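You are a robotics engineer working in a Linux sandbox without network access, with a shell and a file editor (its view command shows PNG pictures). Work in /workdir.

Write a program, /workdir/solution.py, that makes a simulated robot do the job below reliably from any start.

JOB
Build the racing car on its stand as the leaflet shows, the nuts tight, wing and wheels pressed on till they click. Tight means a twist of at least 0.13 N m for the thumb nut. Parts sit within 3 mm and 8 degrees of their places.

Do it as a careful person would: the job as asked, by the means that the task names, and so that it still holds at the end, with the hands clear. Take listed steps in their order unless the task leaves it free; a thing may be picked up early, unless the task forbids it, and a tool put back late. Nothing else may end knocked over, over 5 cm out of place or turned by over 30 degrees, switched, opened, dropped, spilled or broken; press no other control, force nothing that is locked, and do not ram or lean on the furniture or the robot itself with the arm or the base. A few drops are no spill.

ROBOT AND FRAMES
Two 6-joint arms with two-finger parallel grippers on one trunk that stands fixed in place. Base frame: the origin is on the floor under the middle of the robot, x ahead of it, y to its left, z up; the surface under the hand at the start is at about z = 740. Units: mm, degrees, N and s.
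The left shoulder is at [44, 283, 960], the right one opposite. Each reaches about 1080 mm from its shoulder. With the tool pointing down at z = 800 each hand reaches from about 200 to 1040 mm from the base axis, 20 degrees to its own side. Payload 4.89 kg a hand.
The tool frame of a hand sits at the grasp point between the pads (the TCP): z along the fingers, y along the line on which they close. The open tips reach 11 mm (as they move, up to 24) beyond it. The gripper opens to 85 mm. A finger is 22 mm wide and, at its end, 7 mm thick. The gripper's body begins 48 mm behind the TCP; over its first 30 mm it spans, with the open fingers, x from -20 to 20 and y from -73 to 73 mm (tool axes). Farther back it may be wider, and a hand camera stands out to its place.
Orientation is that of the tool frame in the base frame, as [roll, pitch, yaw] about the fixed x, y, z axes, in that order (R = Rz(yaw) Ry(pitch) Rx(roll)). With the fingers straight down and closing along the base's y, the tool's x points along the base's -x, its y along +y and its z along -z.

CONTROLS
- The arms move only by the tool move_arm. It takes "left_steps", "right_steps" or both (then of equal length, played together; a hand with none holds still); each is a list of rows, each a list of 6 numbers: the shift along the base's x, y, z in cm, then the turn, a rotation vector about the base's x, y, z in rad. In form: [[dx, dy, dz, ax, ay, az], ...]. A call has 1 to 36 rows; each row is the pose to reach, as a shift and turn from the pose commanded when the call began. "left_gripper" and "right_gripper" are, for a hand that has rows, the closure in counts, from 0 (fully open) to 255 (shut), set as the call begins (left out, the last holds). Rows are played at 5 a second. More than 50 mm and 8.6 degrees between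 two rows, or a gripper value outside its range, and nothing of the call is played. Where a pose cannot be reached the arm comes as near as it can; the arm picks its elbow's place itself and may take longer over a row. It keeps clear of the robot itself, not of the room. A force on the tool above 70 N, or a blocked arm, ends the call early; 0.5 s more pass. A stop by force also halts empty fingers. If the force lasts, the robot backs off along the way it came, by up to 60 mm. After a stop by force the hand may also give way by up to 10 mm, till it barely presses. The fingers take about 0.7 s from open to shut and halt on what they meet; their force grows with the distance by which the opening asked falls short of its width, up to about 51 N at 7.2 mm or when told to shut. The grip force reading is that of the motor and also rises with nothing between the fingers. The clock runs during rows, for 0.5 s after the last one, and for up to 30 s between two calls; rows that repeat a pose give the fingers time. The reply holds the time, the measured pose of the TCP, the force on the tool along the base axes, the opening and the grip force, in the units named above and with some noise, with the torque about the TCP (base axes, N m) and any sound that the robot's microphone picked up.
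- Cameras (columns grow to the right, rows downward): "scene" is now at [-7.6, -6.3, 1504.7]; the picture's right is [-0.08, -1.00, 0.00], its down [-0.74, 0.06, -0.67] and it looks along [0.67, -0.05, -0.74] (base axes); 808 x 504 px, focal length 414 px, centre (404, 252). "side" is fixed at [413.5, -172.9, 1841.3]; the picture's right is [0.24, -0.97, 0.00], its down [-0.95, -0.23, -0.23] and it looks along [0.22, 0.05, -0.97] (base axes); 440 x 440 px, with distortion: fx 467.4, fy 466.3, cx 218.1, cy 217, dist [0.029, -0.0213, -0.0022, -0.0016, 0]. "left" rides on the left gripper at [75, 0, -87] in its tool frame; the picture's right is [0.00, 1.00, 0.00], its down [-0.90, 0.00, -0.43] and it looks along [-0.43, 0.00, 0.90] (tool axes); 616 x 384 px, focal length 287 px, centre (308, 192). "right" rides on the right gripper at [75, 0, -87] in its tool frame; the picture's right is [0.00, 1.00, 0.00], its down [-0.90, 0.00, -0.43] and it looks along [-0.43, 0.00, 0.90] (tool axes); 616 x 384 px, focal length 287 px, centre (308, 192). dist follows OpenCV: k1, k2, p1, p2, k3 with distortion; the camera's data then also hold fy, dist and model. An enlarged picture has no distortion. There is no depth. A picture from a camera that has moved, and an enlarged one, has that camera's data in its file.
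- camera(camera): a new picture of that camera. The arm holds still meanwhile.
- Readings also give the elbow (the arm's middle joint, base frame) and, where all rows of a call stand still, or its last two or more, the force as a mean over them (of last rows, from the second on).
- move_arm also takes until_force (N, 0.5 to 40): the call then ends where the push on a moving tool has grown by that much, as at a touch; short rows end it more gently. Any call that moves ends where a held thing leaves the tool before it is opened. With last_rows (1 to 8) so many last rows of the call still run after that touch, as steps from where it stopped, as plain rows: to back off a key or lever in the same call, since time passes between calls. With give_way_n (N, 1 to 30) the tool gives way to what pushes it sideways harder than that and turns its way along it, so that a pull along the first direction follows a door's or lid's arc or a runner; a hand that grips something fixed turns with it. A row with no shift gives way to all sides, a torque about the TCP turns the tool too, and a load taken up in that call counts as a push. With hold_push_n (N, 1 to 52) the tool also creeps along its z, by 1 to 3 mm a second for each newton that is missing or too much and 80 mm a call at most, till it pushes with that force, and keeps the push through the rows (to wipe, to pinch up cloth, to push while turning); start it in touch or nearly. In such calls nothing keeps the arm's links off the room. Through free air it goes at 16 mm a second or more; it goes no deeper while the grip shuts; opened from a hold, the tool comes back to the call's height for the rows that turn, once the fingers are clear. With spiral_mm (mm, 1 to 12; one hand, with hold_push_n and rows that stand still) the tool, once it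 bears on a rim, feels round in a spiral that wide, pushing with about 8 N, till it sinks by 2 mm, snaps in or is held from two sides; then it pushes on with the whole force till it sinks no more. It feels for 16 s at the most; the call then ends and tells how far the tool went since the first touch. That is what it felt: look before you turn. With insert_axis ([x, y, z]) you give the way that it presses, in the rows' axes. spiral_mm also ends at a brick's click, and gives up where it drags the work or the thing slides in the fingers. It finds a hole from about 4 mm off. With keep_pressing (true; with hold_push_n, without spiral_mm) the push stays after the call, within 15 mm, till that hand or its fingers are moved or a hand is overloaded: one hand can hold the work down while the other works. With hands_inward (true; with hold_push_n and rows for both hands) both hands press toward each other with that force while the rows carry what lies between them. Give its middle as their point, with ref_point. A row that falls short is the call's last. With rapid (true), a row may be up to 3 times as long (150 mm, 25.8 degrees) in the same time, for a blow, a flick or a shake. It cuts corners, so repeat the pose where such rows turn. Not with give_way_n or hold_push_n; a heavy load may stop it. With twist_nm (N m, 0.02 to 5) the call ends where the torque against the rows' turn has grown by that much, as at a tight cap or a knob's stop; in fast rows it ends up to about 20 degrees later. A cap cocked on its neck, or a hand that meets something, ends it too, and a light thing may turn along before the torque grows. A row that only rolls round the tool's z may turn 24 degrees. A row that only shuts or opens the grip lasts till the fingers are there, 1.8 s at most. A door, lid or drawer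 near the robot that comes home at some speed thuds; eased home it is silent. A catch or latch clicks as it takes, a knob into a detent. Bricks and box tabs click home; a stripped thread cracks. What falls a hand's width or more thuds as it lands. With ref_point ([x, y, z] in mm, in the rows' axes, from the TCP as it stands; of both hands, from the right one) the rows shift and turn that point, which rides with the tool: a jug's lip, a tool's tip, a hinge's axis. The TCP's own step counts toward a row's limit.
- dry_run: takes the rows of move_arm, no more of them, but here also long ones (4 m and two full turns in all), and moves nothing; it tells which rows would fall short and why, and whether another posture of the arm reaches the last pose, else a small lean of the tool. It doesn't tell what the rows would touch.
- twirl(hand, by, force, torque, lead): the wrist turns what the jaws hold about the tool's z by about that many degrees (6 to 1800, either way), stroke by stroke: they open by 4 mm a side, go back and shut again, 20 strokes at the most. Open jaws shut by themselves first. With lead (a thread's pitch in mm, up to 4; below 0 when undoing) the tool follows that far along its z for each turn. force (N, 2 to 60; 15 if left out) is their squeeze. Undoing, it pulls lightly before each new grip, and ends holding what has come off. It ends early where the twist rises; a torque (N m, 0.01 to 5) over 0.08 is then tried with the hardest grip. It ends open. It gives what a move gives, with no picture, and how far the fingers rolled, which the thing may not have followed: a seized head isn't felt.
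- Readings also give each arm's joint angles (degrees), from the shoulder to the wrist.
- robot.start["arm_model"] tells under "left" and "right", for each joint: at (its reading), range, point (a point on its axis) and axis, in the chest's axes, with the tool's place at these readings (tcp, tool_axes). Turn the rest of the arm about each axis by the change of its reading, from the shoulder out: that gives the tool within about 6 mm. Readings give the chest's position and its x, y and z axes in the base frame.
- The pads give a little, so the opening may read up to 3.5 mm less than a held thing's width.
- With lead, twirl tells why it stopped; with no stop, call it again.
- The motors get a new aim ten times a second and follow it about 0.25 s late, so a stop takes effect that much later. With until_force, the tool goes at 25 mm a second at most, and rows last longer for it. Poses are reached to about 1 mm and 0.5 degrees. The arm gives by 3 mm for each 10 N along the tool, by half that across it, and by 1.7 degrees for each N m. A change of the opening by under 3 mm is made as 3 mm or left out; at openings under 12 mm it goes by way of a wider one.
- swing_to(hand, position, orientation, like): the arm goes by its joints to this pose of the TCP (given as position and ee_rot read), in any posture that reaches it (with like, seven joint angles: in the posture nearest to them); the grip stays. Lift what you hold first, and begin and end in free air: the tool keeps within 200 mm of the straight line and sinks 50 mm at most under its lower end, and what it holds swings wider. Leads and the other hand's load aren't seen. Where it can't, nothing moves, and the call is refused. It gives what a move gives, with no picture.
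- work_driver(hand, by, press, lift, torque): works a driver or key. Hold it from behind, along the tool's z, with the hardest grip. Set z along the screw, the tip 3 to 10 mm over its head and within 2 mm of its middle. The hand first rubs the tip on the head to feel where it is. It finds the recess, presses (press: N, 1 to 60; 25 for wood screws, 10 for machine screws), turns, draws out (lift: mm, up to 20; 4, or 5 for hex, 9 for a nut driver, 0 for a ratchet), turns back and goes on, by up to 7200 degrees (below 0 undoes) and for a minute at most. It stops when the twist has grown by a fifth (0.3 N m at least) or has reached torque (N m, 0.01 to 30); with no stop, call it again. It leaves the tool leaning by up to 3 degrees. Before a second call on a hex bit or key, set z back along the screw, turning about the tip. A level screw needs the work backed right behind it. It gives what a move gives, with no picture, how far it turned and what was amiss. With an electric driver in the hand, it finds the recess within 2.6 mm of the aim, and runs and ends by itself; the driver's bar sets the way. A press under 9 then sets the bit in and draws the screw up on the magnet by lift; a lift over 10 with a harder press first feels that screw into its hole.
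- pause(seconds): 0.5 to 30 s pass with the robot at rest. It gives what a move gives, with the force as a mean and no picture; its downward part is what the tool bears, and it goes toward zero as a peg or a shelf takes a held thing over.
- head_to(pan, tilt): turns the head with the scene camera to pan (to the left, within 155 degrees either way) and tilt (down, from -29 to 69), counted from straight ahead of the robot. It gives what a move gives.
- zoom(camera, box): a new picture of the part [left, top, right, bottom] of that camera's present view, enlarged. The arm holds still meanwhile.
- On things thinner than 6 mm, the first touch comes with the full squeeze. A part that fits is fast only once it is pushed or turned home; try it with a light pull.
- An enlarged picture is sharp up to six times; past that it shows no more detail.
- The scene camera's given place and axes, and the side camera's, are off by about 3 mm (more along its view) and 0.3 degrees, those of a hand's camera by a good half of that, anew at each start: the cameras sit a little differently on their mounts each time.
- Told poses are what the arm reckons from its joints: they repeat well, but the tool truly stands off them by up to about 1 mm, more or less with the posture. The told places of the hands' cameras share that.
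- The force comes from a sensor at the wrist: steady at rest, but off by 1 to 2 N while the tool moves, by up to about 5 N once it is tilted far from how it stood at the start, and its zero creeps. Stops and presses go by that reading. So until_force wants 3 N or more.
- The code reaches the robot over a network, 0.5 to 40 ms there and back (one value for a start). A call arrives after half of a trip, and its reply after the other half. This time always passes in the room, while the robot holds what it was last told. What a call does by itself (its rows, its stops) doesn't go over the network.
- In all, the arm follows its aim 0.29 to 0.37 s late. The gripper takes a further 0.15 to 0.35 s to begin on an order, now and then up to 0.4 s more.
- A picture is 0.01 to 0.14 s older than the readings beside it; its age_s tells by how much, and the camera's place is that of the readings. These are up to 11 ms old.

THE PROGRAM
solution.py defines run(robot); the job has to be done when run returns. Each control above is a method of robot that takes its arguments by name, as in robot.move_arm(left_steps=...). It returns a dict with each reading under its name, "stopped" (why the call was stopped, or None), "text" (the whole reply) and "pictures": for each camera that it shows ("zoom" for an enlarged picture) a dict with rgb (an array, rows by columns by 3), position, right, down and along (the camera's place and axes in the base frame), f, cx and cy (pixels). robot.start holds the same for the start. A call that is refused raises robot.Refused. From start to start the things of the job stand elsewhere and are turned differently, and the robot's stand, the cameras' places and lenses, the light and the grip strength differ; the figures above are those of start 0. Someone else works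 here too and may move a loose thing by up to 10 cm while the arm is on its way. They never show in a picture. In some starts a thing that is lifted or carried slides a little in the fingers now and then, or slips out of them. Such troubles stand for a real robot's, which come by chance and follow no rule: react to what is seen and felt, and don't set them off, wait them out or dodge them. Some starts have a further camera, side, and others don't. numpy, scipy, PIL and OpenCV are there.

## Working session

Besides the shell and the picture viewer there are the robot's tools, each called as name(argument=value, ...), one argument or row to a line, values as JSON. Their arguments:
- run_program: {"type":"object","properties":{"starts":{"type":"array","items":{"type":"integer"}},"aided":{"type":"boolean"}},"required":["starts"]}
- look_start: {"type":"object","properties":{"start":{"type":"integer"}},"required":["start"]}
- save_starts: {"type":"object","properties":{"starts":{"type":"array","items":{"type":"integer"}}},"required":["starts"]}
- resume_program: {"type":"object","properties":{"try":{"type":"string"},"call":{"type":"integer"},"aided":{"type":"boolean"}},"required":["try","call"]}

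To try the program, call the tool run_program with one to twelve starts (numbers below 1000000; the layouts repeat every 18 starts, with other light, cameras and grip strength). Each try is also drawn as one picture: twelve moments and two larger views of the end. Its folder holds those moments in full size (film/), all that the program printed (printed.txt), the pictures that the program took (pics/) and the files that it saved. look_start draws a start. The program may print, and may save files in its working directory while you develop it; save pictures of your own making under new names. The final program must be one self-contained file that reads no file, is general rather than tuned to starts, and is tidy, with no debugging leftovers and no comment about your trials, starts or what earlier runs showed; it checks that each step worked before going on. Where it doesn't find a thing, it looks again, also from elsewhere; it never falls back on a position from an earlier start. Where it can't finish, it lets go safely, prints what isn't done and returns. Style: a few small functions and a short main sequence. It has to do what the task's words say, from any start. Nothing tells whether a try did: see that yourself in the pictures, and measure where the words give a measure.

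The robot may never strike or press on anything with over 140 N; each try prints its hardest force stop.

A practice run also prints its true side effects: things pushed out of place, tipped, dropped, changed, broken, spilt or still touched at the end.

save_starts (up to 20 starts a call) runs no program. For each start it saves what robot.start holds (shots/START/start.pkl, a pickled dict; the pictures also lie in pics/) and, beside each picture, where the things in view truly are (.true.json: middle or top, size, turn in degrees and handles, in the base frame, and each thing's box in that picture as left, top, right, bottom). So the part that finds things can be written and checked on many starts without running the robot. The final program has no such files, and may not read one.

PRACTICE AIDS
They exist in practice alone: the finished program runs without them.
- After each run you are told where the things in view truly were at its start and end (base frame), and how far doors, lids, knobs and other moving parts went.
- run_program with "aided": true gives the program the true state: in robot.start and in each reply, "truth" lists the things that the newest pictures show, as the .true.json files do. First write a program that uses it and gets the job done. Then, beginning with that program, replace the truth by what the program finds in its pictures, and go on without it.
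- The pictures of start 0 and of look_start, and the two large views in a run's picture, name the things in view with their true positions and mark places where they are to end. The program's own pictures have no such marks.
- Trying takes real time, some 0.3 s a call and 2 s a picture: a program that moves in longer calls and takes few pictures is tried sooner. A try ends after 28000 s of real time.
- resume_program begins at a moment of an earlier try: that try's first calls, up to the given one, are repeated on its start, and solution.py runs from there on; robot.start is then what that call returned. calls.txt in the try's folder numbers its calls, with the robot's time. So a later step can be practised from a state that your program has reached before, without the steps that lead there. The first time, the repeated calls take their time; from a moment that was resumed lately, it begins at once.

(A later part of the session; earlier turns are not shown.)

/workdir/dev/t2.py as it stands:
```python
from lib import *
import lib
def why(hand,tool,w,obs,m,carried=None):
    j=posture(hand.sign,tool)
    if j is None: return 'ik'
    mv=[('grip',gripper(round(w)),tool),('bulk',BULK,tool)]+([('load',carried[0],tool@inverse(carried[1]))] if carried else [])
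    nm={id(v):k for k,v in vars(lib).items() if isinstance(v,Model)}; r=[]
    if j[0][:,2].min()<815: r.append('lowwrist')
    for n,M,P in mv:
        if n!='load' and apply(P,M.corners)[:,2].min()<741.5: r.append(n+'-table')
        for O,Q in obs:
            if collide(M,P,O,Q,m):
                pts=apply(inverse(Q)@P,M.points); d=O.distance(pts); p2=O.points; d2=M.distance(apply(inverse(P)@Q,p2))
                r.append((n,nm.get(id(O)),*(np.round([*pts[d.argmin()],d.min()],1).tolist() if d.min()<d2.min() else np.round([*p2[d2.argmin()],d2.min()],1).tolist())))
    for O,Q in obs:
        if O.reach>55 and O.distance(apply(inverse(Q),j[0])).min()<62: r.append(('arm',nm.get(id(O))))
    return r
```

```bash
cd /workdir && cat src/d_*.py src/e_*.py
```

```text
# ---------------------------------------------------------------- the arms

DOWN = turn("y", 180)


class Trouble(Exception):
    """A step did not go as planned."""


def posture(sign, tool):
    """The centres of the wrist's housings and its roll angle at a pose of the tool, or None out of reach."""
    shoulder, wrist = np.array([60, 420 * sign, 960]), apply(tool, (0, 0, -242))
    way = wrist - shoulder
    if np.hypot(*way[:2]) < 220:
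        return None
    swing = np.arctan2(way[1], way[0]) + sign * np.arcsin(134 / np.hypot(*way[:2]))
    across = np.array([-np.sin(swing), np.cos(swing), 0])
    x, y, z = tool[:3, 2]
    link = np.array([-z * across[1], z * across[0], x * across[1] - y * across[0]])
    housing = wrist - 100 * unit(link)
    forearm = housing + 134 * sign * across
    roll = np.degrees(np.arctan2(link @ tool[:3, 1], -link @ tool[:3, 0]))
    if np.linalg.norm(link) < 0.45 or abs(roll) > 171 or not 230 < np.linalg.norm(forearm - shoulder) < 800:
        return None
    return np.array([wrist, housing, forearm]), roll


def straight(sign, start, goal, step):
    """Poses on the line to the goal, with the wrist rolling the way that its range allows; None out of reach."""
    relative = Rotation.from_matrix(start[:3, :3].T @ goal[:3, :3])
    quat = relative.as_quat(canonical=True)
    twist = 2 * np.arctan2(quat[2], quat[3])
    swing = (relative * Rotation.from_rotvec((0, 0, -twist))).as_rotvec()
    move = goal[:3, 3] - start[:3, 3]
    for roll in (twist, twist - np.copysign(2 * np.pi, twist)):
        count = int(max(np.linalg.norm(move) / step, np.hypot(np.linalg.norm(swing), roll) / 0.14)) + 1
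        poses = [shift(*move * k) @ start @ nudge([0, 0, 0, *swing * k]) @ nudge([0, 0, 0, 0, 0, roll * k])
                 for k in np.arange(1, count + 1) / count]
        postures = [posture(sign, pose) for pose in poses]
        before = posture(sign, start)
        if all(postures) and np.abs(np.diff([p[1] for p in [before or postures[0], *postures]])).max() < 90:
            return poses
    return None


def play(robot, paths, opening=None, **options):
    """Moves hands through poses that lie a row apart; returns the last reply."""
    for first in range(0, max(map(len, paths.values())), 36):
        for hand, poses in paths.items():
            steps = [gap(hand.aim, pose) for pose in poses[first:first + 36]]
            options[hand.side + "_steps"] = [np.r_[move / 10, spin].tolist() for move, spin in steps]
            if opening is not None:
                options[hand.side + "_gripper"] = int(round(255 * np.clip(1 - opening / WIDEST, 0, 1)))
        reply = robot.move_arm(**options)
        for hand, poses in paths.items():
            hand.aim = poses[first:first + 36][-1]
            hand.read(reply)
        if reply["stopped"]:
            break
    return reply


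class Hand:
    """One arm with its gripper and camera.

    `aim` is the commanded pose of the tool and `pose` the measured one. While it has a `load`, `hold` is the tool's
    pose in the frame of that thing. From among things, `way_out` is the free pose to draw back to.
    """

    def __init__(self, robot, side):
        self.robot, self.side, self.sign = robot, side, 1 if side == "left" else -1
        self.camera, self.mount = Camera(robot, side), CAMERA
        self.load = self.hold = self.width = self.way_out = self.idle_force = None
        self.clicked = False
        self.read(robot.start)
        self.aim = self.pose

    def read(self, reply):
        self.pose = shift(*reply[self.side + "_position"]) @ turn("xyz", reply[self.side + "_ee_rot"])
        self.opening = reply[self.side + "_opening"]
        self.force = np.array(reply.get(self.side + "_mean force", reply[self.side + "_contact_force"]))
        self.clicked |= any(sound in str(reply.get("heard")) for sound in ("snap", "click"))
        if reply.get("stopped"):
            self.aim = self.pose

    def holds(self):
        return self.width - min(7, self.width / 2) < self.opening < self.width + 3

    def check_load(self, reply):
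        if self.load and ("left the tool" in (reply["stopped"] or "") or not self.holds()):
            raise Trouble(f"the {self.load.kind.name} slipped out of the fingers")

    def follow(self, poses, opening=None):
        """Moves through poses in free air, and corrects the last one if need be."""
        for _ in range(2):
            reply = play(self.robot, {self: poses + poses[-1:]}, opening)
            self.check_load(reply)
            distance, angle = apart(self.pose, poses[-1])
            if reply["stopped"] or distance > 3 and np.linalg.norm(self.force) > 9:
                raise Trouble(f"the {self.side} arm met something")
            if distance < 3 and angle < 2:
                return
            self.aim = self.pose
            poses = self.line(poses[-1], 10)
        raise Trouble(f"the {self.side} arm did not arrive")

    def line(self, goal, step):
        poses = straight(self.sign, self.aim, goal, step)
        if poses is None:
            raise Trouble(f"the {self.side} arm cannot reach that far")
        return poses

    def move(self, goal, step=20):
        self.follow(self.line(goal, step))

    def feel(self, goal, force, step):
        """Moves gently to the goal; returns whether it touched something on the way."""
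        start, way = self.aim, unit(gap(self.aim, goal)[0])
        reply = play(self.robot, {self: self.line(goal, step)}, until_force=force)
        self.check_load(reply)
        if "on the row's line" in (reply["stopped"] or ""):
            self.aim = shift(*way * (way @ gap(start, self.pose)[0])) @ start
        return bool(reply["stopped"])

    def bring(self, goal):
        """Moves the load to a pose near by, and works off what the joints' friction leaves undone."""
        self.move(goal @ self.hold, 5)
        for _ in range(3):
            miss = gap(self.carried().pose, goal)[0]
            if np.linalg.norm(miss) < 0.3:
                return
            self.move(shift(*miss) @ self.aim)

    def grip(self, opening):
        play(self.robot, {self: [self.aim] * 5}, opening)

    def draw_back(self):
        if self.way_out is not None:
            self.move(self.way_out)
            self.way_out = None

    def look(self, *frames):
        """Lets the arm settle and takes a view for each frame of points, a whole picture for None."""
        self.read(self.robot.pause(seconds=0.5))
        if max(apart(self.aim, self.pose)) > 1.2:
            self.aim = self.pose
        return [self.camera.snap(self.pose @ self.mount, points) for points in frames]

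    def calibrate(self):
        """Finds how the camera sits on its mount from where it sees the finger tips."""
        sights = []
        for opening in (12, 40, 85):
            self.grip(opening)
            view, = self.look(apply(self.pose, np.vstack([pads(85).corners, pads(12).corners])))
            sights.append((view, pads(self.opening), self.pose, False))
        self.mount = self.mount @ align(sights, self.pose, (0,) * 6, (2, 2, 3, 0.12, 0.15, 0.15))[1]

    def carried(self):
        return Thing(self.load.kind, self.pose @ inverse(self.hold))

    def shapes(self):
        carried = [(self.load.kind.model, self.carried().pose)] if self.load else []
        return [(gripper(round(self.opening)), self.pose), *carried]


# ---------------------------------------------------------------- the parts and their places

ONE_WAY = [np.eye(4)]
TWO_WAYS = [np.eye(4), turn("z", 180)]
UP = np.array([0.0, 0.0, 1.0])


SIDES, ENDS, BACK = (("x", 90), ("x", -90)), (("y", 90), ("y", -90)), (("x", 180),)


def any_way(axis):
    return [turn(axis, angle) for angle in range(0, 360, 15)]


@dataclass(eq=False)
class Kind:
    """A sort of part."""
    name: str
    model: Model
    colour: str             # the colour by which it is spotted
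    twins: list             # turns that make no difference to it
    grips: list             # points to grip, each with the axis along which the fingers close and the width there
    tumbles: tuple          # turns from its usual way to lie to the other ones
    travel: float           # how far it slides into its place
    short: float = 0.0      # how much of that is left to do once it has been led in
    snaps: bool = False     # whether it is pressed home from there before it is let go
    inward: tuple = (0, 0, -1)
    count: int = 1
    holder: Model = None    # what it stands in until it is taken

    def on_table(self, turned):
        return shift(z=-apply(turned, self.model.corners)[:, 2].min()) @ turned

    @cached_property
    def rests(self):
        """Its ways to lie, the usual one first, each as a pose over the table and the yaw after which it repeats."""
        poses = [shift(z=-(self.holder or self.model).low[2]), *(self.on_table(turn(*way)) for way in self.tumbles)]
        return [(pose, 360 // sum((pose @ twin)[2, :3] @ pose[2, :3] > 0.99 for twin in self.twins)) for pose in poses]

    def tumbled(self, pose):
        """By how many degrees a pose is off the usual way to lie."""
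        return min(np.degrees(np.arccos(np.clip((pose @ twin)[2, 2], -1, 1))) for twin in self.twins)

    def leaning(self, rest):
        """Poses on an edge, just over the table, from which it falls into a rest."""
        corners, middle = apply(rest, self.model.corners), apply(rest, self.model.middle)
        foot = corners[corners[:, 2] < 1] - middle
        for angle, yaw in product((30, 45, 60), range(0, 360, 90)):
            leant = turn("zy", (yaw, angle))
            if apply(leant, foot)[:, 0].max() > 0.2 * np.linalg.norm(apply(leant, foot)[:, ::2], axis=1).max():
                yield shift(z=4) @ self.on_table(leant @ rest)

    @cached_property
    def holds(self):
        """The ways to hold it: the tool's pose in its frame, the width there, and how poor a hold that is."""
        holds = []
        for rank, (point, axis, width) in enumerate(self.grips):
            for lean, roll, aside, depth in product(range(0, 360, 15), (0, 180), (0, -7, 7), (9, 6, 3.5, 1, -1.5)):
                facing = turn("x", 90 * (axis == "z")) @ turn("zyz", (roll, 180 + lean, 90 * (axis == "x")))
                hold = shift(*point) @ facing @ shift(aside, 0, depth - tip(width))
                covers = depth + (6 - abs(aside) / 2) * abs(np.sin(np.radians(2 * lean))) >= 3.5
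                if covers and not collide(self.model, np.eye(4), gripper(round(width + 4)), hold, 1.2):
                    holds.append((hold, width, 2 * (9 - depth) + 2 * abs(aside) + rank))
        return holds


@dataclass(eq=False)
class Thing:
    """A part with its pose. It is `sure` once a hand has seen it there from near by."""
    kind: Kind
    pose: np.ndarray
    sure: bool = False

    @property
    def middle(self):
        return apply(self.pose, self.kind.model.middle)

    def holder(self):
        stands = self.kind.holder and abs(self.pose[2, 3] + self.kind.holder.low[2] - TABLE) < 2.5
        return [(self.kind.holder, self.pose)] if stands else []


chassis = Kind("chassis", CHASSIS, "dark", ONE_WAY, [((-12, -3.5, 48), "y", 20.1)], (), 3)
controller = Kind("controller", CONTROLLER, "red", TWO_WAYS, [((0, 0, 13), "y", 25.8), ((0, 0, 13), "x", 29.9)],
                  (SIDES[0], ENDS[0], *BACK), 7)
receiver = Kind("receiver", RECEIVER, "yellow", ONE_WAY, [((0, 0, 12.5), "y", 21.7), ((0, 0, 12.5), "x", 29.7)],
                SIDES + ENDS + BACK, 7)
servo = Kind("servo", SERVO, "purple", ONE_WAY,
             [((0, 0, 19), "y", 15.8), ((0, 0, 16), "x", 33.9), ((0, 0, 8), "x", 33.9)],
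             (*SIDES, ("y", 90), ("y", -79)), 7)
motor = Kind("motor", MOTOR, "green", TWO_WAYS,
             [((0, 0, 21.5), "y", 44), *[((0, y, 13), "x", 26.1) for y in (0, -8, 8)]], SIDES[:1], 11.5)
battery = Kind("battery", BATTERY, "blue", TWO_WAYS,
               [*[((x, 0, 15), "y", 33.8) for x in (0, -28, 28)], ((0, 10, 11), "z", 22)], (SIDES[0], ENDS[0]), 7)
strap = Kind("strap", STRAP, "orange", TWO_WAYS,
             [*[((x, 0, 11.5), "y", 11.6) for x in (0, -12, 12)], ((0, 0, 1.6), "y", 16), ((0, 3, 7.25), "z", 14.5)],
             (("x", 101), *BACK), 11)
nut = Kind("thumb nut", NUT, "yellow", any_way("z"), [((0, 0, 7), "y", 18.9)], (SIDES[0], *BACK), 8,
           short=2.5, count=2)
aerial = Kind("aerial", AERIAL, "pink", any_way("z"), [((0, 0, 104), "y", 4.4), ((0, 0, 27), "y", 9.8)],
              (("x", 91.5),), 16, holder=BLOCK)
wing = Kind("wing", WING, "white", ONE_WAY, [((0, 0, 12.5), "y", 9.7)],
            SIDES + ENDS[:1] + BACK, 11, short=2, snaps=True)
bumper = Kind("bumper", BUMPER, "grey", TWO_WAYS,
              [*[((0, y, 12), "x", 20) for y in (0, -36.5, 36.5)], ((4, 0, 8.2), "z", 16.4)], ENDS[:1], 23, short=12)
wheel = Kind("wheel", WHEEL, "dark", any_way("y"), [((0, 0, 0), "x", 55.4)], (("x", 0), *SIDES), 15,
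             short=4, snaps=True, inward=(0, 1, 0), count=4, holder=RACK)
# The easiest to tell come first, so that what they cover is not taken for one of the others.
KINDS = (wheel, battery, strap, wing, servo, motor, controller, aerial, receiver, nut, bumper)

# The leaflet's steps, with the seats in the chassis's frame.
STEPS = [(controller, shift(28, -25, 43)), (receiver, shift(-12, -25, 43)), (servo, shift(-56, -25, 43)),
         (motor, shift(70, 0, 44.5)), (battery, shift(-14, 24, 43)), (strap, shift(-14, 24, 65)),
         *[(nut, shift(x, y, 68.2)) for x, y in STUDS],
         (aerial, shift(69, -37, 43)), (wing, shift(124, 0, 89.8)), (bumper, shift(-128, 0, 43)),
         *[(wheel, shift(x, s * 67.4, 56) @ turn("z", 90 + s * 90)) for x in (100, -100) for s in BOTH]]
```

```bash
cd /workdir && cat src/f_*.py src/g_*.py
```

```text
# ---------------------------------------------------------------- the bench and the ways over it

class Bench:
    """All that is known of the work place."""

    def __init__(self, robot):
        self.robot, self.head = robot, Camera(robot, "scene")
        self.hands = Hand(robot, "left"), Hand(robot, "right")
        self.eye = None                     # the pose of the head's camera
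        self.car = self.stand = None        # the chassis, and its pose when it is in its place
        self.fixtures = []                  # models and poses of what stays where it is
        self.loose, self.refuted = [], []   # parts on the table; sightings that were wrong
        self.fitted = []                    # kinds and seats of the parts on the car
        self.tried = []                     # kinds and hands of the attempts that have gone wrong

    def other(self, hand):
        return self.hands[hand is self.hands[0]]

    def place(self, kind, seat):
        return (self.stand if kind is chassis else self.car.pose) @ seat

    def shapes(self, without=None):
        """The models and poses of everything but the hands, what they hold, and one thing."""
        held = [without, *(hand.load for hand in self.hands)]
        things = [thing for thing in (self.car, *self.loose) if thing and thing not in held]
        return (self.fixtures + [(thing.kind.model, thing.pose) for thing in things]
                + [shape for thing in self.loose for shape in thing.holder()]
                + [(kind.model, self.car.pose @ seat) for kind, seat in self.fitted])

    def blockers(self, without=None):
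        """What may hide a thing from a camera."""
        shapes = [shape for shape in self.shapes(without) if shape[0] not in (RACK, BLOCK)]
        return shapes + [shape for hand in self.hands for shape in hand.shapes()]

    def obstacles(self, hand, without=None):
        """What a hand must keep clear of. The other hand counts if it is at work; otherwise it makes room."""
        other = self.other(hand)
        busy = other.load or other.way_out is not None
        return self.shapes(without) + ([*other.shapes(), (BULK, other.pose)] if busy else [])

    def missing(self, kind):
        known = [thing.kind for thing in (*self.loose, *(hand.load for hand in self.hands)) if thing]
        return kind.count - (known + [fitted for fitted, _ in self.fitted]).count(kind)


def free(hand, tool, opening, obstacles, margin, carried=None):
    """Whether a hand can be at a pose; `carried` is the model of its load and the tool's pose in that model's frame."""
    joints = posture(hand.sign, tool)
    moving = [(gripper(round(opening)), tool), (BULK, tool)]
    if joints is None or joints[0][:, 2].min() < TABLE + 75:
        return False
    if min(apply(pose, model.corners)[:, 2].min() for model, pose in moving) < TABLE + 1.5:
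        return False
    if carried:
        moving.append((carried[0], tool @ inverse(carried[1])))
    for model, pose in obstacles:
        if any(collide(*shape, model, pose, margin) for shape in moving):
            return False
        if model.reach > 55 and model.distance(apply(inverse(pose), joints[0])).min() < 62:
            return False
    return True


def free_line(hand, start, goal, opening, obstacles, margin, carried=None):
    poses = straight(hand.sign, start, goal, 10 + 2 * margin)
    return poses is not None and all(free(hand, pose, opening, obstacles, margin, carried) for pose in poses)


def strain(hand, tool):
    """How awkward a pose is for an arm; upright, near and with the wrist in mid range is easiest."""
    joints = posture(hand.sign, tool) if tool[2, 2] < -0.45 else None
    if joints is None:
        return np.inf
    stretch = np.linalg.norm(joints[0][2] - (60, 420 * hand.sign, 960))
    return np.degrees(np.arccos(min(-tool[2, 2], 1))) + 0.03 * abs(joints[1]) + 0.03 * stretch


def route(bench, hand, goal, opening):
    """Poses that lead up, across and down to the goal, clear of everything."""
    carried = (hand.load.kind.model, hand.hold) if hand.load else None
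    obstacles, width = bench.obstacles(hand), hand.opening if hand.load else opening

    def raised(tool, height):
        shapes = [(gripper(0), tool), (BULK, tool), *([(carried[0], tool @ inverse(carried[1]))] if carried else [])]
        return shift(z=max(0, TABLE + height - min(apply(pose, model.corners)[:, 2].min() for model, pose in shapes))) @ tool

    beside = [shift(x, y * hand.sign) @ goal for x, y in ((-20, 150), (-20, -150), (-200, 0))]
    detours = [], *([pose] for pose in beside), [shift(520, 150 * hand.sign, TABLE + 330) @ DOWN]
    for detour, height in product(detours, (70, 105, 140, 180, 230, 300)):
        corners = [hand.aim, *(raised(pose, height) for pose in (hand.aim, *detour, goal)), goal]
        legs = list(zip(corners, corners[1:], [1, *[12] * (len(detour) + 1), 1]))
        legs = [leg for leg in legs if max(apart(*leg[:2])) > 0.01]
        if all(free_line(hand, start, end, width, obstacles, margin, carried) for start, end, margin in legs):
            return [pose for start, end, _ in legs for pose in straight(hand.sign, start, end, 45) + [end]] or [goal]
    raise Trouble(f"the {hand.side} arm finds no free way")


def park(bench, hand):
    """Takes an idle hand out of the other's way and out of the head's view."""
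    home = shift(400, 520 * hand.sign, TABLE + 360) @ DOWN
    if not hand.load and hand.way_out is None and apart(hand.aim, home)[0] > 20:
        hand.follow(route(bench, hand, home, hand.opening))


def travel(bench, hand, goal, opening=None):
    park(bench, bench.other(hand))
    hand.draw_back()
    hand.follow(route(bench, hand, goal, max(hand.opening, opening or 0)), opening)


@dataclass
class Grasp:
    """A way to take a thing and to put it down again."""
    hand: Hand
    hold: np.ndarray        # the tool's pose in the thing's frame
    width: float
    tool: np.ndarray        # the tool's pose as it grips
    way_out: np.ndarray     # its pose before and after that
    goal: np.ndarray        # the thing's pose at the end


def way_out(hand, tool, opening, obstacles, carried=None):
    """A free pose that lies a straight move away from a pose among things, or None."""
    level = unit(tool[:3, 2] * (-1, -1, 0))
    for way in (UP, -tool[:3, 2], level + 0.12 * UP)[:1 if tool[2, 2] < -0.99 else 3]:
        goal = shift(*55 * way) @ tool
        if free_line(hand, tool, goal, opening, obstacles, 1.5, carried):
            return goal
    return None


def outward(kind, pose, distance):
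    """The pose of a part that stands this far out of its place."""
    return pose @ shift(*-distance * np.array(kind.inward))


def arrival(hand, kind, hold, width, goal, obstacles, seated):
    """The goal, turned as suits the arm, if a part so held can be brought there and let go; otherwise None."""
    for pose in sorted((goal @ twin for twin in kind.twins), key=lambda pose: strain(hand, pose @ hold)):
        end, hover = pose @ hold, shift(z=30) @ pose @ hold
        if strain(hand, end) == np.inf or seated and kind is nut and np.abs(hold[:2, 2:]).max() > 0.01:
            break
        if seated:
            end = outward(kind, pose, 0 if kind.snaps else kind.short) @ hold
            hover = outward(kind, pose, kind.travel + 12) @ hold
        if (free(hand, end, width + 5, obstacles, 1.5) and way_out(hand, end, width + 5, obstacles) is not None
                and free_line(hand, hover, shift(z=30) @ hover, width, obstacles, 1.5, (kind.model, hold))):
            return pose
    return None


def plan_grasp(bench, thing, goals, hands, seated=False):
    """The easiest grasp with which a thing gets to the first of the goals that can be had, or None."""
    kind, options = thing.kind, []
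    for hand, (index, (hold, _, poorness)), twin in product(hands, enumerate(kind.holds), kind.twins):
        tool = thing.pose @ twin @ hold
        options.append((poorness + strain(hand, tool) + 25 * bench.tried.count((kind, hand)), hand, index, tool))
    options = sorted((option for option in options if option[0] < np.inf), key=lambda option: option[0])
    obstacles = {hand: bench.obstacles(hand, thing) for hand in hands}
    # A part that stands in a holder, or the chassis on its stand, touches it and still lifts off freely.
    bearers = [STAND] if kind is chassis else [kind.holder]

    @cache
    def exit_pose(rank):
        _, hand, index, tool = options[rank]
        hold, width, _ = kind.holds[index]
        others = [shape for shape in obstacles[hand] if shape[0] not in bearers]
        if free(hand, tool, width + 8, obstacles[hand], 2) and free(hand, tool, width, [], 0):
            return way_out(hand, tool, width + 8, others, (kind.model, hold))
        return None

    for wish in goals:
        best, least, endings = None, np.inf, {}
        for rank, (cost, hand, index, tool) in enumerate(options):
            hold, width, _ = kind.holds[index]
            if cost + 20 >= least or not seated and exit_pose(rank) is None:
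                continue
            if (hand, index) not in endings:
                endings[hand, index] = arrival(hand, kind, hold, width, wish, obstacles[hand], seated)
            goal = endings[hand, index]
            if goal is not None and cost + strain(hand, goal @ hold) < least and exit_pose(rank) is not None:
                best, least = Grasp(hand, hold, width, tool, exit_pose(rank), goal), cost + strain(hand, goal @ hold)
        if best:
            return best
    return None


def viewpoint(bench, thing):
    """The hand and the pose of its tool from which a thing shows best."""
    model, options = thing.kind.model, []
    points, shapes = apply(thing.pose, model.points[::len(model.points) // 40 + 1]), bench.shapes(thing)
    hands = [hand for hand in bench.hands if not hand.load and hand.way_out is None]
    for yaw, lean in product(range(0, 360, 30), (10, -5, -20, -35)):
        tool = turn("yz", (lean, yaw)) @ DOWN
        eye = thing.middle - (tool @ CAMERA)[:3, 2] * (190 + model.reach)
        tool = shift(*eye - (tool @ CAMERA)[:3, 3]) @ tool
        hidden = np.any([shape.hides(apply(inverse(pose), eye), apply(inverse(pose), points)) for shape, pose in shapes
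                         if shape not in (RACK, BLOCK)], axis=0)
        # Only a slanting look at one of a wheel's faces tells which way round it stands.
        edge_on = max(0, 0.45 - abs((tool @ CAMERA)[:3, 2] @ thing.pose[:3, 1])) if thing.kind is wheel else 0
        options += [(strain(hand, tool) + 150 * (hidden.mean() + edge_on) + 0.05 * apart(hand.aim, tool)[1], hand, tool)
                    for hand in hands]
    for cost, hand, tool in sorted(options, key=lambda option: option[0]):
        if cost < np.inf and free_line(hand, tool, shift(z=40) @ tool, WIDEST, bench.obstacles(hand), 15):
            return hand, tool
    raise Trouble(f"no hand can get a look at the {thing.kind.name}")


# ---------------------------------------------------------------- finding things

def find_car(bench):
    """Finds the chassis with the head's camera, sets both hands' cameras up over it and measures it."""
    for hand in bench.hands:
        park(bench, hand)
    told = bench.head.first
    bench.eye = shift(*told["position"])
    bench.eye[:3, :3] = Rotation.from_matrix(np.c_[told["right"], told["down"], told["along"]]).as_matrix()
    scene = bench.head.snap(bench.eye)
    rests = [(np.eye(4), 360)]
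    sightings = [recognise(scene, CHASSIS, "dark", (x, y, TABLE), rests, 50)
                 for x, y, _ in colour_spots(scene, "dark", 50, 90, 10)]
    for _, seed in sorted(sightings, key=lambda sighting: -sighting[0])[:3]:
        poses = [pose for hand in bench.hands if (pose := meet_car(bench, hand, seed)) is not None]
        if len(poses) == 2:
            break
    else:
        raise Trouble("the chassis was not found")
    bench.stand, bench.car = poses[1], Thing(chassis, poses[1], True)
    seen = measure([scene], CHASSIS, bench.stand, (5, 5, 0, 0, 0, 0.3))[0]
    bench.eye = scene.pose = bench.stand @ inverse(seen) @ bench.eye
    leaflet = likeness(scene.behind([(CHASSIS, bench.stand)]), LEAFLET, "white", [bench.stand], 150)[0][1]
    leaflet = bench.stand @ shift(y=(inverse(bench.stand) @ leaflet)[1, 3])
    bench.fixtures = [(STAND, bench.stand), (LEAFLET, measure([scene], LEAFLET, leaflet, (0, 15, 0, 0, 0, 0))[0])]


def meet_car(bench, hand, seed):
    """The pose of the chassis as a hand sees it near the seed, or None."""
    travel(bench, hand, shift(*seed[:2, 3] - (20, 0), TABLE + 220) @ DOWN, WIDEST)
    view, = hand.look(None)
    hand.calibrate()
    view, = hand.look(None)
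    view = view.behind(hand.shapes())
    score, pose = recognise(view, CHASSIS, "dark", seed[:3, 3], [(np.eye(4), 360)], 50)
    pose = measure([view], CHASSIS, pose, (2, 2, 1, 0, 0, 1))[0]
    return pose if score > 0.45 else None


def head_views(bench):
    """Enlarged views from the head of all the table round the stand."""
    for hand in bench.hands:
        park(bench, hand)
    tiles = [[(x + dx, y + dy, 20) for dx in (-190, 190) for dy in (-250, 250)]
             for x in (-160, 140) for y in (-190, 190)]
    return [bench.head.snap(bench.eye, apply(bench.stand, tile)) for tile in tiles]


def overlap(one, other):
    return collide(one.kind.model, one.pose, other.kind.model, other.pose, -2) or apart(one.pose, other.pose)[0] < 8


def spot(bench, views, kind, rests):
    """Adds the best sightings of a kind to the loose things, as far as some are missing."""
    sightings, blockers = [], bench.blockers()
    height, size = apply(rests[0][0], kind.model.middle)[2], int(np.clip(kind.model.reach, 24, 45))
    for view in (view.behind(blockers) for view in views):
        sightings += [recognise(view, kind.model, kind.colour, (x, y, TABLE), rests, 0.5 * kind.model.reach + 6)
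                      for x, y, _ in colour_spots(view, kind.colour, height, size, kind.count + 4)]
    for score, pose in sorted(sightings, key=lambda sighting: -sighting[0]):
        thing = Thing(kind, pose)
        rivals = bench.loose + [wrong for wrong in bench.refuted if wrong.kind is kind]
        near = np.abs(thing.middle - bench.stand[:3, 3]).max() < 520
        clash = any(overlap(thing, rival) for rival in rivals) or any(
            collide(kind.model, pose, *fixture, -6) for fixture in bench.fixtures if fixture[0] in (STAND, LEAFLET))
        if score > (0.3 if kind is aerial else 0.4) and near and not clash and bench.missing(kind) > 0:
            bench.loose.append(thing)


def confirm(bench, hand, thing, rests):
    """Measures a loose thing from where the hand is, or forgets it if it is not there."""
    kind = thing.kind
    view, = hand.look(around(thing.middle, kind.model.reach + 35))
    view = view.behind(bench.blockers(thing))
    score, pose = recognise(view, kind.model, kind.colour, (*thing.middle[:2], TABLE), rests, 30)
    if score > (0.35 if kind is aerial else 0.5):
        thing.pose, thing.sure = pose, True
    else:
        bench.loose.remove(thing)
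        if not thing.sure:
            bench.refuted.append(thing)
    return thing in bench.loose


def inspect(bench, rests):
    """Has a hand look at each loose thing that has only been seen from afar."""
    while doubtful := [thing for thing in bench.loose if not thing.sure]:
        thing = max(doubtful, key=lambda thing: (thing.kind is aerial, -thing.middle[1]))
        hand, tool = viewpoint(bench, thing)
        travel(bench, hand, tool, WIDEST)
        confirm(bench, hand, thing, rests(thing.kind))


def take_stock(bench, views, tipped=False):
    """Looks for all that is missing in these views; returns whether everything is accounted for."""
    def rests(kind):
        return kind.rests if tipped else kind.rests[:1]

    for _ in range(3):
        for kind in KINDS:
            if bench.missing(kind):
                spot(bench, views, kind, rests(kind))
        refuted = len(bench.refuted)
        inspect(bench, rests)
        if len(bench.refuted) == refuted:
            break
    return not any(map(bench.missing, KINDS))


def sweep(bench):
    """Whole views from the hands, one after the other, that take in the table round the stand."""
    for (x, y, yaw), side in product(((-30, 170, -90), (-260, 80, 0), (60, 300, 0), (-200, 300, 0)), BOTH):
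        hand = bench.hands[side < 0]
        tool = shift(*bench.stand[:2, 3] + (x, y * side), TABLE + 200) @ turn("z", yaw * side) @ DOWN
        if not hand.load and free(hand, tool, WIDEST, bench.obstacles(hand), 15):
            travel(bench, hand, tool, WIDEST)
            yield hand.look(None)


def search(bench, kind):
    """Looks from one place after another until none of this kind is missing."""
    bench.refuted.clear()
    for views in chain([head_views(bench)], sweep(bench)):
        take_stock(bench, views, tipped=True)
        if not bench.missing(kind):
            return
    raise Trouble(f"a {kind.name} cannot be found")


def sight_load(hand, views):
    """Measures how the hand holds its load."""
    views, pivot = [view.behind(hand.shapes()) for view in views], hand.pose @ shift(z=tip(hand.width) - 5)
    model, known = hand.load.kind.model, hand.pose @ inverse(hand.hold)
    pose, share = measure(views, model, known, (1, 0.4, 0.3, 0.3, 1, 0.3), pivot)
    slid, better = measure(views, model, known, (4, 0.5, 4, 0.5, 6, 0.5), pivot)
    if better > share + 0.03 and max(apart(slid, pose)) > 2:
        pose, share = measure(views, model, slid, (1, 0.4, 1, 0.3, 2, 0.3), pivot)
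    hand.hold = inverse(pose) @ hand.pose
    return share


def sight_car(bench, hand, *frames):
    """Measures the chassis anew, and the hand's load; returns the views."""
    views = [view.behind(bench.blockers()) for view in hand.look(*frames)]
    if hand.load is not bench.car:
        bench.car.pose = measure(views, CHASSIS, bench.car.pose, (3, 1, 0.7, 0.1, 0.1, 0.8))[0]
    if hand.load:
        sight_load(hand, views)
    return views


def free_spots(bench, kind, ways, most):
    """Poses in which a thing can be left on bare table: so many for each of these ways to lie, the handiest first."""
    view = bench.head.snap(bench.eye).behind(bench.blockers())
    wood = view.from_above(coloured(view.rgb, "wood"), TABLE_GRID) > 0.5
    # The table's front face looks like more table top.
    wood = cv2.medianBlur(np.uint8(wood & np.roll(wood, 12, axis=1)), 5)
    room = 3 * cv2.distanceTransform(wood, cv2.DIST_L2, 5)
    shapes, margin = bench.shapes() + [(CHASSIS, bench.stand)], 20 if kind is chassis else 32
    places = sorted(product(range(-380, 40, 20), range(-320, 321, 20)), key=lambda p: np.hypot(p[0] + 150, 0.8 * p[1]))

    def roomy(pose):
        cells = np.int32((apply(pose, kind.model.points)[:, :2] - TABLE_GRID[0, 0, :2]) / 3)
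        cells = np.clip(cells, 0, np.array(room.shape[::-1]) - 1)
        return (room[cells[:, 1], cells[:, 0]].min() > margin - 8
                and not any(collide(kind.model, pose, *shape, margin) for shape in shapes))

    for way in ways:
        poses = (shift(*bench.stand[:2, 3] + place, TABLE) @ turn("z", yaw) @ way
                 for place, yaw in product(places, (0, 90, -90, 180, 45, -45, 135, -135)))
        yield from islice(filter(roomy, poses), most)
```

```bash
cd /workdir && cat src/h_*.py; cat dev/wrap.py dev/replay.py dev/build.py dev/t4.py
```

```text
# ---------------------------------------------------------------- taking and putting

def lies_as_known(bench, hand, thing):
    """Takes a last look before a grasp and corrects the thing's pose; False if it has moved or gone."""
    kind = thing.kind
    view, = hand.look(around(thing.middle, kind.model.reach + 15))
    view = view.behind(bench.blockers(thing))
    if len(view.visible(kind.model, thing.pose)) < 0.4 * len(view.behind([]).visible(kind.model, thing.pose)):
        return True
    score, pose = verdict(view, kind.model, kind.colour, thing.pose)
    distance, angle = apart(pose, thing.pose)
    if score < (0.33 if kind in (aerial, chassis) else 0.47) or distance > 3.5 or angle > 6:
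        return False
    thing.pose = pose
    return True


def pick(bench, thing, grasp):
    """Takes a thing and draws it clear."""
    hand, planned = grasp.hand, thing.pose
    travel(bench, hand, grasp.way_out, grasp.width + 8)
    thing.sure = lies_as_known(bench, hand, thing)
    if not thing.sure:
        raise Trouble(f"the {thing.kind.name} is no longer where it was")
    motion = thing.pose @ inverse(planned)
    hand.way_out, hand.width = motion @ grasp.way_out, grasp.width
    hand.move(hand.way_out)
    blocked = hand.feel(motion @ grasp.tool, 6, 4)
    if not blocked:
        hand.grip(0)
    if blocked or not hand.holds():
        thing.sure = False
        hand.grip(grasp.width + 8)
        raise Trouble(f"the fingers missed the {thing.kind.name}")
    bench.fixtures += thing.holder()
    bench.loose = [other for other in bench.loose if other is not thing]
    hand.load, hand.hold = thing, grasp.hold @ shift(*(inverse(motion @ grasp.tool) @ hand.pose)[:3, 3] * (1, 0, 1))
    hand.draw_back()


def let_go(bench, hand):
    """Opens the fingers a little and draws them back."""
    hand.load.pose, opening = hand.carried().pose, max(hand.opening, hand.width + 5)
    leave = way_out(hand, hand.aim, opening, bench.obstacles(hand))
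    hand.load, hand.way_out = None, shift(z=55) @ hand.aim if leave is None else leave
    hand.grip(opening)
    hand.draw_back()


def put_down(bench, hand, goal):
    """Stands the hand's load on the table."""
    thing = hand.load
    travel(bench, hand, shift(z=30) @ goal @ hand.hold)
    sight_load(hand, hand.look(None))
    hand.way_out = hand.aim
    hand.move(shift(z=5) @ goal @ hand.hold)
    hand.feel(shift(z=-1.5) @ goal @ hand.hold, 3, 1)
    let_go(bench, hand)
    thing.pose, thing.sure = goal, thing.kind.tumbled(goal) < 5
    if thing is not bench.car:
        bench.loose.append(thing)


def plan_move(bench, thing):
    """A grasp that takes a thing to a free spot on the table, the right way up or nearer to that; or None."""
    kind = thing.kind
    rests = sorted((rest for rest, _ in kind.rests[bool(kind.holder):]), key=kind.tumbled)
    better = [rest for rest in rests if kind.tumbled(rest) < kind.tumbled(thing.pose) - 30]
    ways = [way for rest in better for way in (rest, *kind.leaning(rest))]
    same = max(rests, key=lambda rest: max((rest @ twin)[2, :3] @ thing.pose[2, :3] for twin in kind.twins))
    goals = chain(free_spots(bench, kind, ways, 16) if ways else [], free_spots(bench, kind, [same], 32))
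    return plan_grasp(bench, thing, goals, [hand for hand in bench.hands if not hand.load])


def set_aside(bench, thing):
    """Moves a thing to a free spot; returns False if it cannot be got at."""
    for hand in bench.hands:
        park(bench, hand)
    grasp = plan_move(bench, thing)
    if grasp:
        pick(bench, thing, grasp)
        put_down(bench, grasp.hand, grasp.goal)
    return bool(grasp)


def fetch(bench, kind, seat):
    """Takes a part in a grip with which it can go into its seat; returns the hand and the part's turn there."""
    hands = [hand for hand in bench.hands if not hand.load and (kind is not wheel or hand.sign * seat[1, 3] > 0)]
    for _ in range(4):
        inspect(bench, lambda kind: kind.rests)
        if not any(thing.kind is kind for thing in bench.loose):
            search(bench, kind)
        things = sorted((thing for thing in bench.loose if thing.kind is kind),
                        key=lambda thing: thing.middle[1] * hands[0].sign * -1)
        for thing in things:
            if grasp := plan_grasp(bench, thing, [bench.place(kind, seat)], hands, seated=True):
                pick(bench, thing, grasp)
                return grasp.hand, inverse(bench.place(kind, seat)) @ grasp.goal
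        neighbours = [other for other in bench.loose if other not in things and not other.holder()
                      and collide(other.kind.model, other.pose, kind.model, things[0].pose, 45)]
        if not any(set_aside(bench, thing) for thing in (*things, *neighbours)):
            break
    raise Trouble(f"the {kind.name} cannot be got at")


def left_to_go(bench, hand, seat):
    """How far the hand's load stands out of its seat."""
    kind = hand.load.kind
    return -(inverse(bench.place(kind, seat)) @ hand.carried().pose)[:3, 3] @ kind.inward


def insert(bench, hand, seat):
    """Leads the hand's load into its seat; where it meets the rim, looks again and tries a little to the side."""
    kind = hand.load.kind
    way, across = bench.place(kind, seat)[:3, :3] @ kind.inward, np.linalg.svd([kind.inward])[2][1:].T
    travel(bench, hand, outward(kind, bench.place(kind, seat), kind.travel + 12) @ hand.hold)
    hand.way_out = hand.aim
    ring = np.array([(np.cos(angle), np.sin(angle)) for angle in np.radians([0, 180, 90, 270, 45, 225, 135, 315])])
    for aside in [(0, 0), (0, 0), *0.8 * ring[:4], *1.4 * ring]:
        sight_car(bench, hand, None, around(hand.carried().middle, kind.model.reach + 12))
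        hand.idle_force = hand.force
        hand.bring(outward(kind, bench.place(kind, seat), kind.travel + 2.5) @ shift(*across @ aside))
        hand.feel(shift(*way * (left_to_go(bench, hand, seat) - kind.short + 0.3)) @ hand.aim, 3, 1)
        if left_to_go(bench, hand, seat) < kind.short + 3:
            return
        hand.move(shift(*way * (left_to_go(bench, hand, seat) - kind.travel - 8)) @ hand.aim, 4)
    raise Trouble(f"the {kind.name} does not go in")


# ---------------------------------------------------------------- fastening

def screw_down(bench, hand, seat):
    """Turns the nut that the hand holds on its stud until it is tight."""
    upright = shift(z=1.5) @ bench.car.pose @ seat @ hand.hold
    for _ in range(10):
        reply = bench.robot.twirl(hand=hand.side, by=720, force=15, torque=0.22, lead=0.7)
        hand.read(reply)
        hand.aim = hand.pose
        if reply["stopped"]:
            break
        play(bench.robot, {hand: [upright] * 2})
    if "twist" not in (reply["stopped"] or ""):
        raise Trouble("the thumb nut does not get tight")


def brace(bench, helper, kind, seat):
    """Sets a hand's shut fingers against the car where they take up a push on this seat; returns the way they push.

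    For the wing that is the front gearbox; for a wheel, the other end of its axle or the wheel on that.
    """
    side = helper.sign
    if kind is wing:
        way, spot = -UP, shift(-97, 0, 67.4) @ turn("x", -22 * side) @ DOWN @ shift(0, -7.5 * side, -tip(0))
    else:
        paired = any(other is wheel and place[0, 3] == seat[0, 3] for other, place in bench.fitted)
        way = -side * bench.car.pose[:3, 1]
        spot = shift(seat[0, 3], side * (80.7 if paired else 71.3), 56) @ turn("zx", (-90 * side, -15 * side))
        spot = spot @ DOWN @ shift(11, 0, 5 - tip(0))
    near = shift(*-6 * way) @ bench.car.pose @ spot
    travel(bench, helper, shift(z=50) @ near, 0)
    helper.way_out = helper.aim
    helper.move(near)
    helper.look()
    helper.idle_force = helper.force
    helper.feel(shift(*5.5 * way) @ near, 3, 1)
    return way


def push_with(bench, ways, force):
    """Moves both hands by as much as their arms give, so that each pushes along its way with this force alone."""
    paths = {}
    for hand, way in ways.items():
        lacking, along = force * way + hand.force - hand.idle_force, hand.aim[:3, 2]
        step = 0.15 * (lacking + along * (along @ lacking))
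        paths[hand] = [shift(*step - way * max(step @ way - 2, 0)) @ hand.aim] * 3
    play(bench.robot, paths)


def press_home(bench, hand, seat):
    """Presses the hand's load on till it clicks, while the other hand pushes as hard to keep the car in its place."""
    kind, helper = hand.load.kind, bench.other(hand)
    helper.clicked = False
    ways = {hand: (bench.car.pose @ seat)[:3, :3] @ kind.inward, helper: brace(bench, helper, kind, seat)}
    for force in (4, 4, 5, *range(6, 58, 3)):
        push_with(bench, ways, force)
        if helper.clicked:
            break
    home = helper.clicked or left_to_go(bench, hand, seat) < 2.5
    for share in (1, 0.7, 0.4, 0.1, 0):
        push_with(bench, ways, share * force)
    helper.move(shift(*-6 * ways[helper]) @ helper.aim)
    helper.draw_back()
    if not home:
        raise Trouble(f"the {kind.name} does not go home")
    if not helper.clicked:
        print(f"The {kind.name} was pressed on with {force} N, but no click was heard.")


def check_seat(bench, hand, kind, seat):
    """Looks whether a part sits in its place."""
    views = sight_car(bench, hand, None, around(apply(bench.car.pose @ seat, kind.model.middle), kind.model.reach + 15))
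    view = views[1].behind(bench.blockers())
    score, pose = verdict(view, kind.model, kind.colour, bench.car.pose @ seat, (0.5, 0.5, 3, 3, 3, 2))
    return score, inverse(bench.car.pose @ seat) @ pose


def fit(bench, kind, seat):
    """Does one step of the leaflet."""
    hand, twin = fetch(bench, kind, seat)
    seat = seat @ twin
    insert(bench, hand, seat)
    if kind is nut:
        screw_down(bench, hand, seat)
    elif kind.snaps:
        press_home(bench, hand, seat)
    let_go(bench, hand)
    check_seat(bench, hand, kind, seat)
    bench.fitted.append((kind, seat))


def straighten(bench):
    """Slides the car by its strap's rib back to where it stood, if the work has shifted it."""
    hand = bench.hands[1]
    hand.hold, hand.width = shift(-14, 24, 71 + tip(11.6)) @ DOWN, 11.6
    for _ in range(4):
        travel(bench, hand, shift(z=60) @ bench.car.pose @ hand.hold, 22)
        sight_car(bench, hand, None)
        if np.linalg.norm((bench.car.pose - bench.stand)[:2, 3]) < 1.2:
            return
        hand.way_out = hand.aim
        hand.feel(bench.car.pose @ hand.hold, 6, 4)
        hand.grip(0)
        hand.move(bench.stand @ inverse(bench.car.pose) @ hand.aim, 1)
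        bench.car.pose = bench.stand
        hand.grip(22)
        hand.draw_back()


def recover(bench):
    """After a mishap, brings both hands clear and empty."""
    for hand in bench.hands:
        if hand.load and not hand.holds():
            hand.load = None
        elif hand.load:
            bench.tried.append((hand.load.kind, hand))
        hand.draw_back()
    for hand in bench.hands:
        if hand.load:
            put_down(bench, hand, next(free_spots(bench, hand.load.kind, [hand.load.kind.rests[bool(hand.load.kind.holder)][0]], 1)))


def persist(bench, job, *details):
    """Does a job, and after a mishap tidies up and begins it again."""
    for attempts_left in range(4, -1, -1):
        try:
            return job(bench, *details)
        except Trouble as trouble:
            print(f"{str(trouble).capitalize()}.")
            recover(bench)
            if not attempts_left:
                raise


def crowding(bench):
    """The loose things under the car's place or right beside it."""
    return [thing for thing in bench.loose
            if collide(thing.kind.model, thing.pose, CHASSIS, shift(z=-40) @ bench.stand, 20)]


def clear_stand(bench):
    """Finds all parts, and lifts the chassis off for a while if some lie so far under it that no hand gets at them."""
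    complete = take_stock(bench, head_views(bench)) or any(take_stock(bench, views) for views in islice(sweep(bench), 4))
    for hand in bench.hands:
        park(bench, hand)
    if complete and all(plan_move(bench, thing) for thing in crowding(bench)):
        return
    if not set_aside(bench, bench.car):
        raise Trouble("the chassis cannot be lifted")
    take_stock(bench, head_views(bench))
    while any(set_aside(bench, thing) for thing in crowding(bench)):
        pass
    grasp = plan_grasp(bench, bench.car, [bench.stand], bench.hands, seated=True)
    pick(bench, bench.car, grasp)
    insert(bench, grasp.hand, np.eye(4))
    let_go(bench, grasp.hand)
    sight_car(bench, grasp.hand, None)


def run(robot):
    bench, steps = Bench(robot), list(STEPS)
    try:
        persist(bench, find_car)
        persist(bench, clear_stand)
        while steps:
            persist(bench, fit, *steps[0])
            steps.pop(0)
        persist(bench, straighten)
    except Trouble as trouble:
        print(f"Stopped because {trouble}. Not fitted: {', '.join(kind.name for kind, _ in steps)}.")
    for hand in bench.hands:
        park(bench, hand)


# ================================================================ practice-only logging
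import pickle as _pk, time as _tm, traceback as _tb, os as _os, sys as _sys
np.set_printoptions(suppress=True, linewidth=200, precision=2)
_TN = {'finned controller': controller, 'small receiver': receiver, 'steering servo': servo, 'car motor': motor, 'car battery': battery, 'battery strap': strap,
       'thumb nut': nut, 'aerial tube': aerial, 'rear wing': wing, 'front bumper': bumper, 'racing wheel': wheel, 'car chassis': chassis}
class _Spy:
    def __init__(s, robot, replay=()):
        s.r, s.log, s.replay, s.t, s.truth, s.Refused = robot, [], list(replay), 0, None, robot.Refused
        s.start = s.replay.pop(0)[2] if s.replay else robot.start
        s.log.append(('start', {}, s._pack(s.start)))
        if replay: s.start = s._unpack(s.start)
    def _pack(s, r):
        r = dict(r); r['pictures'] = {k: dict(p, rgb=p['rgb'] if isinstance(p['rgb'], bytes) else cv2.imencode('.png', p['rgb'], [16, 1])[1].tobytes()) for k, p in (r.get('pictures') or {}).items()}
        return r
    def _unpack(s, r):
        return dict(r, pictures={k: dict(p, rgb=cv2.imdecode(np.frombuffer(p['rgb'], np.uint8), 1)) for k, p in r['pictures'].items()})
    def __getattr__(s, name):
        def call(**a):
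            if s.replay:
                n, a0, r = s.replay.pop(0)
                if n != name: raise SystemExit(f'replay diverged at call {len(s.log)}: {n} vs {name}')
                s.log.append((n, a0, r)); r = s._unpack(r)
            else:
                r = getattr(s.r, name)(**a); s.log.append((name, a, s._pack(r if name in ('camera', 'zoom') else dict(r, pictures={}))))
            s.t = r.get('t', s.t)
            if name in ('camera', 'zoom'): s.truth = r.get('truth')
            odd = [l for l in r['text'].split('\n') if l and not l.startswith(('left', 'right', 'chest', 'head', 't:'))] if name not in ('camera', 'zoom') else []
            odd = [l[:110] for l in odd if 'changed by as much' not in l and not l.startswith('strokes')]
            if odd: _p('   !', name, odd)
            return r
        return call
_S = None
_out = None
def _p(*a): print(f'[{len(_S.log) - 1} {_S.t:.0f}s]', *a, flush=True, file=_out)
def _six(T): return np.r_[T[:3, 3], np.degrees(Rotation.from_matrix(T[:3, :3]).as_rotvec())]
def _xyh(T): return np.r_[T[:3, 3], heading(T)].round(1)
def _true(kind, point):
    c = [t for t in _S.truth or [] if _TN.get(t['name']) is kind]
    if not c: return ''
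    t = min(c, key=lambda t: np.linalg.norm(t['centre'] - point)); return f"true-est {(t['centre'] - point).round(1)} yaw {t.get('yaw')} tilt {t.get('tilt')}"
def _hook(name, after=None, before=None):
    f = globals()[name]
    def g(*a, **k):
        t0 = _tm.process_time(); b = before(*a, **k) if before else None
        r = f(*a, **k)
        if after: after(r, b, _tm.process_time() - t0, *a, **k)
        return r
    globals()[name] = g
_last = {}
def _keep(n): return lambda r, *a, **k: _last.__setitem__(n, r)
_hook('verdict', _keep('verdict')); _hook('recognise', _keep('recognise')); _hook('measure', _keep('measure'))
_lean = lambda T: round(np.degrees(np.arccos(min(1, -T[2, 2]))))
_hook('find_car', lambda r, b, t, bench: _p('car', _xyh(bench.stand), 'leaflet y', (inverse(bench.stand) @ bench.fixtures[1][1])[1, 3].round(), [_six(inverse(CAMERA) @ h.mount) for h in bench.hands]))
_hook('spot', lambda r, b, t, bench, views, kind, rests: _p('spot', kind.name, [_xyh(x.pose).round().tolist() for x in bench.loose[b:]], f'{t:.1f}s'), lambda bench, *a: len(bench.loose))
_hook('confirm', lambda r, b, t, bench, hand, thing, rests: _p('confirm', thing.kind.name, hand.side, r, f"{_last['recognise'][0]:.2f}", _xyh(thing.pose), 'moved', np.round(apart(b, thing.pose), 1), _true(thing.kind, thing.middle)), lambda bench, hand, thing, rests: thing.pose)
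_hook('lies_as_known', lambda r, b, t, bench, hand, thing: _p('last look', thing.kind.name, r, f"{_last['verdict'][0]:.2f}", np.round(apart(b, _last['verdict'][1]), 1), _true(thing.kind, thing.middle)), lambda bench, hand, thing: thing.pose)
_hook('plan_grasp', lambda r, b, t, bench, thing, goals, hands, seated=False: _p('plan', thing.kind.name, 'seat' if seated else 'aside', r and (r.hand.side, _lean(r.tool), _lean(r.goal @ r.hold), apply(r.hold, (0, 0, tip(r.width))).round(1), _xyh(r.goal).round()), f'{t:.1f}s'))
_hook('pick', lambda r, b, t, bench, thing, grasp: _p('picked', thing.kind.name, grasp.hand.opening))
_hook('sight_load', lambda r, b, t, hand, views: _p('  hold', f'{r:.2f}', _six(inverse(shift(z=tip(hand.width) - 5)) @ inverse(hand.hold) @ b @ shift(z=tip(hand.width) - 5))), lambda hand, views: hand.hold)
_hook('sight_car', lambda r, b, t, bench, hand, *f: _p('  car', hand.side, _six(inverse(bench.stand) @ bench.car.pose)))
_hook('check_seat', lambda r, b, t, bench, hand, kind, seat: _p('SEAT', kind.name, *((f'{r[0]:.2f}', _six(r[1])) if isinstance(r, tuple) else (r, f"{_last['verdict'][0]:.2f}", _six(inverse(bench.car.pose @ seat) @ _last['verdict'][1]))), _true(kind, apply(bench.car.pose @ seat, kind.model.middle))))
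_feel = Hand.feel
def _feel2(h, goal, force, step):
    r = _feel(h, goal, force, step)
    if r or step < 2: _p('  feel', r, 'goal-pose', gap(h.pose, goal)[0], 'F', h.force)
    return r
Hand.feel = _feel2
_play = play
def play(robot, paths, *a, **k):
    r = _play(robot, paths, *a, **k)
    if len(paths) > 1: _p('  sq', *[f'{h.side[0]} {h.pose[:3, 3]} F{h.force - h.idle_force}' for h in paths])
    return r
_hook('recover', None, lambda bench: _p('RECOVER', _sys.exc_info()[1], [f.name for f in _tb.extract_tb(_sys.exc_info()[2]) if f.name != 'g'][1:]))
_run = run
REPLAY = None
def run(robot):
    global _S, _out
    if not type(robot).__name__ == 'Off': _out = open('log.txt', 'w')
    _S = _Spy(robot, _pk.load(open(REPLAY[0], 'rb'))[:REPLAY[1] + 1] if REPLAY else ())
    t0 = _tm.time()
    try: _run(_S)
    except BaseException: _p(_tb.format_exc()); print(_tb.format_exc()[-400:])
    finally:
        _p('END real', round(_tm.time() - t0), 'cpu', round(_tm.process_time()))
        if not type(robot).__name__ == 'Off': _pk.dump(_S.log, open('log.pkl', 'wb'))
"""replay.py RUN [NCALLS]: runs the present sources on the recorded replies; import and use go(run, n) for the state"""
from lib import *
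import lib, glob
exec(compile(open('/workdir/dev/wrap.py').read(),'wrap.py','exec'),vars(lib))
class Off:
    offline=True; Refused=KeyError
    def __getattr__(s,n): raise SystemExit('end of the record')
_B=lib.Bench.__init__
def _init(s,r): _B(s,r); lib.BENCH=s
lib.Bench.__init__=_init
def go(run,n=10**6):
    lib.REPLAY=(glob.glob(f'/workdir/runs/{run}*/log.pkl')[0],n); lib.run(Off()); return lib.BENCH
if __name__=='__main__': go(sys.argv[1],int(sys.argv[2]) if sys.argv[2:] else 10**6)
VERD=[]
_v=lib.verdict
def _vv(view,model,colour,pose,*a):
    r=_v(view,model,colour,pose,*a); VERD.append((len(lib._S.log)-1,view,model,colour,r[1],r[0])); return r
lib.verdict=_vv
def tile(v,model,pose,text='',size=300,cl=True):
    p=v.cut(apply(pose,model.middle),model.reach+12,(model.reach+12)*2/size); p.blockers=v.blockers
    a=overlay(p,[(model,pose)]); cv2.putText(a,text,(2,12),0,.45,(0,255,255),1); c=classes(p); hd=p.hidden(apply(pose,model.middle)[2]-2); c[hd]=c[hd]//2+60
    a=cv2.resize(a,(size,size)); c=cv2.resize(c,(size,size))
    return np.hstack([a,c]) if cl else a
def best_at(n): return max((x for x in VERD if x[0]==n),key=lambda x:x[-1])
def quiet(): lib._out=open('/dev/null','w')
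"""build.py [extra files]: concatenates src/*.py (or the named letters) into solution.py"""
import sys, glob
letters = sys.argv[1] if len(sys.argv) > 1 else 'abcdefgh'
files = [f for f in sorted(glob.glob('/workdir/src/?_*.py')) if f.split('/')[-1][0] in letters] + sys.argv[2:]
open('/workdir/solution.py', 'w').write(''.join(open(f).read() for f in files))
print(files)
from replay import *
import lib
from t2 import why
quiet(); b=go('016_start9',355)
for h in b.hands:
  for tw in bumper.twins:
    for hold,w,c in bumper.holds:
        T=outward(bumper,b.car.pose@shift(-128,0,43)@tw,12)@hold
        if T[2,2]<-.96 and abs(hold[1,3])>25 and 13<c<28 and abs(hold[1,3])>40 and T[2,2]<-.99 and h.sign<0 and w==20 and tw[0,0]>0 and hold[1,3]*h.sign>0: print(h.side,c,apply(hold,(0,0,tip(w))),T[:3,0],T[:3,2],why(h,T,w+5,b.shapes(),1.5))
```

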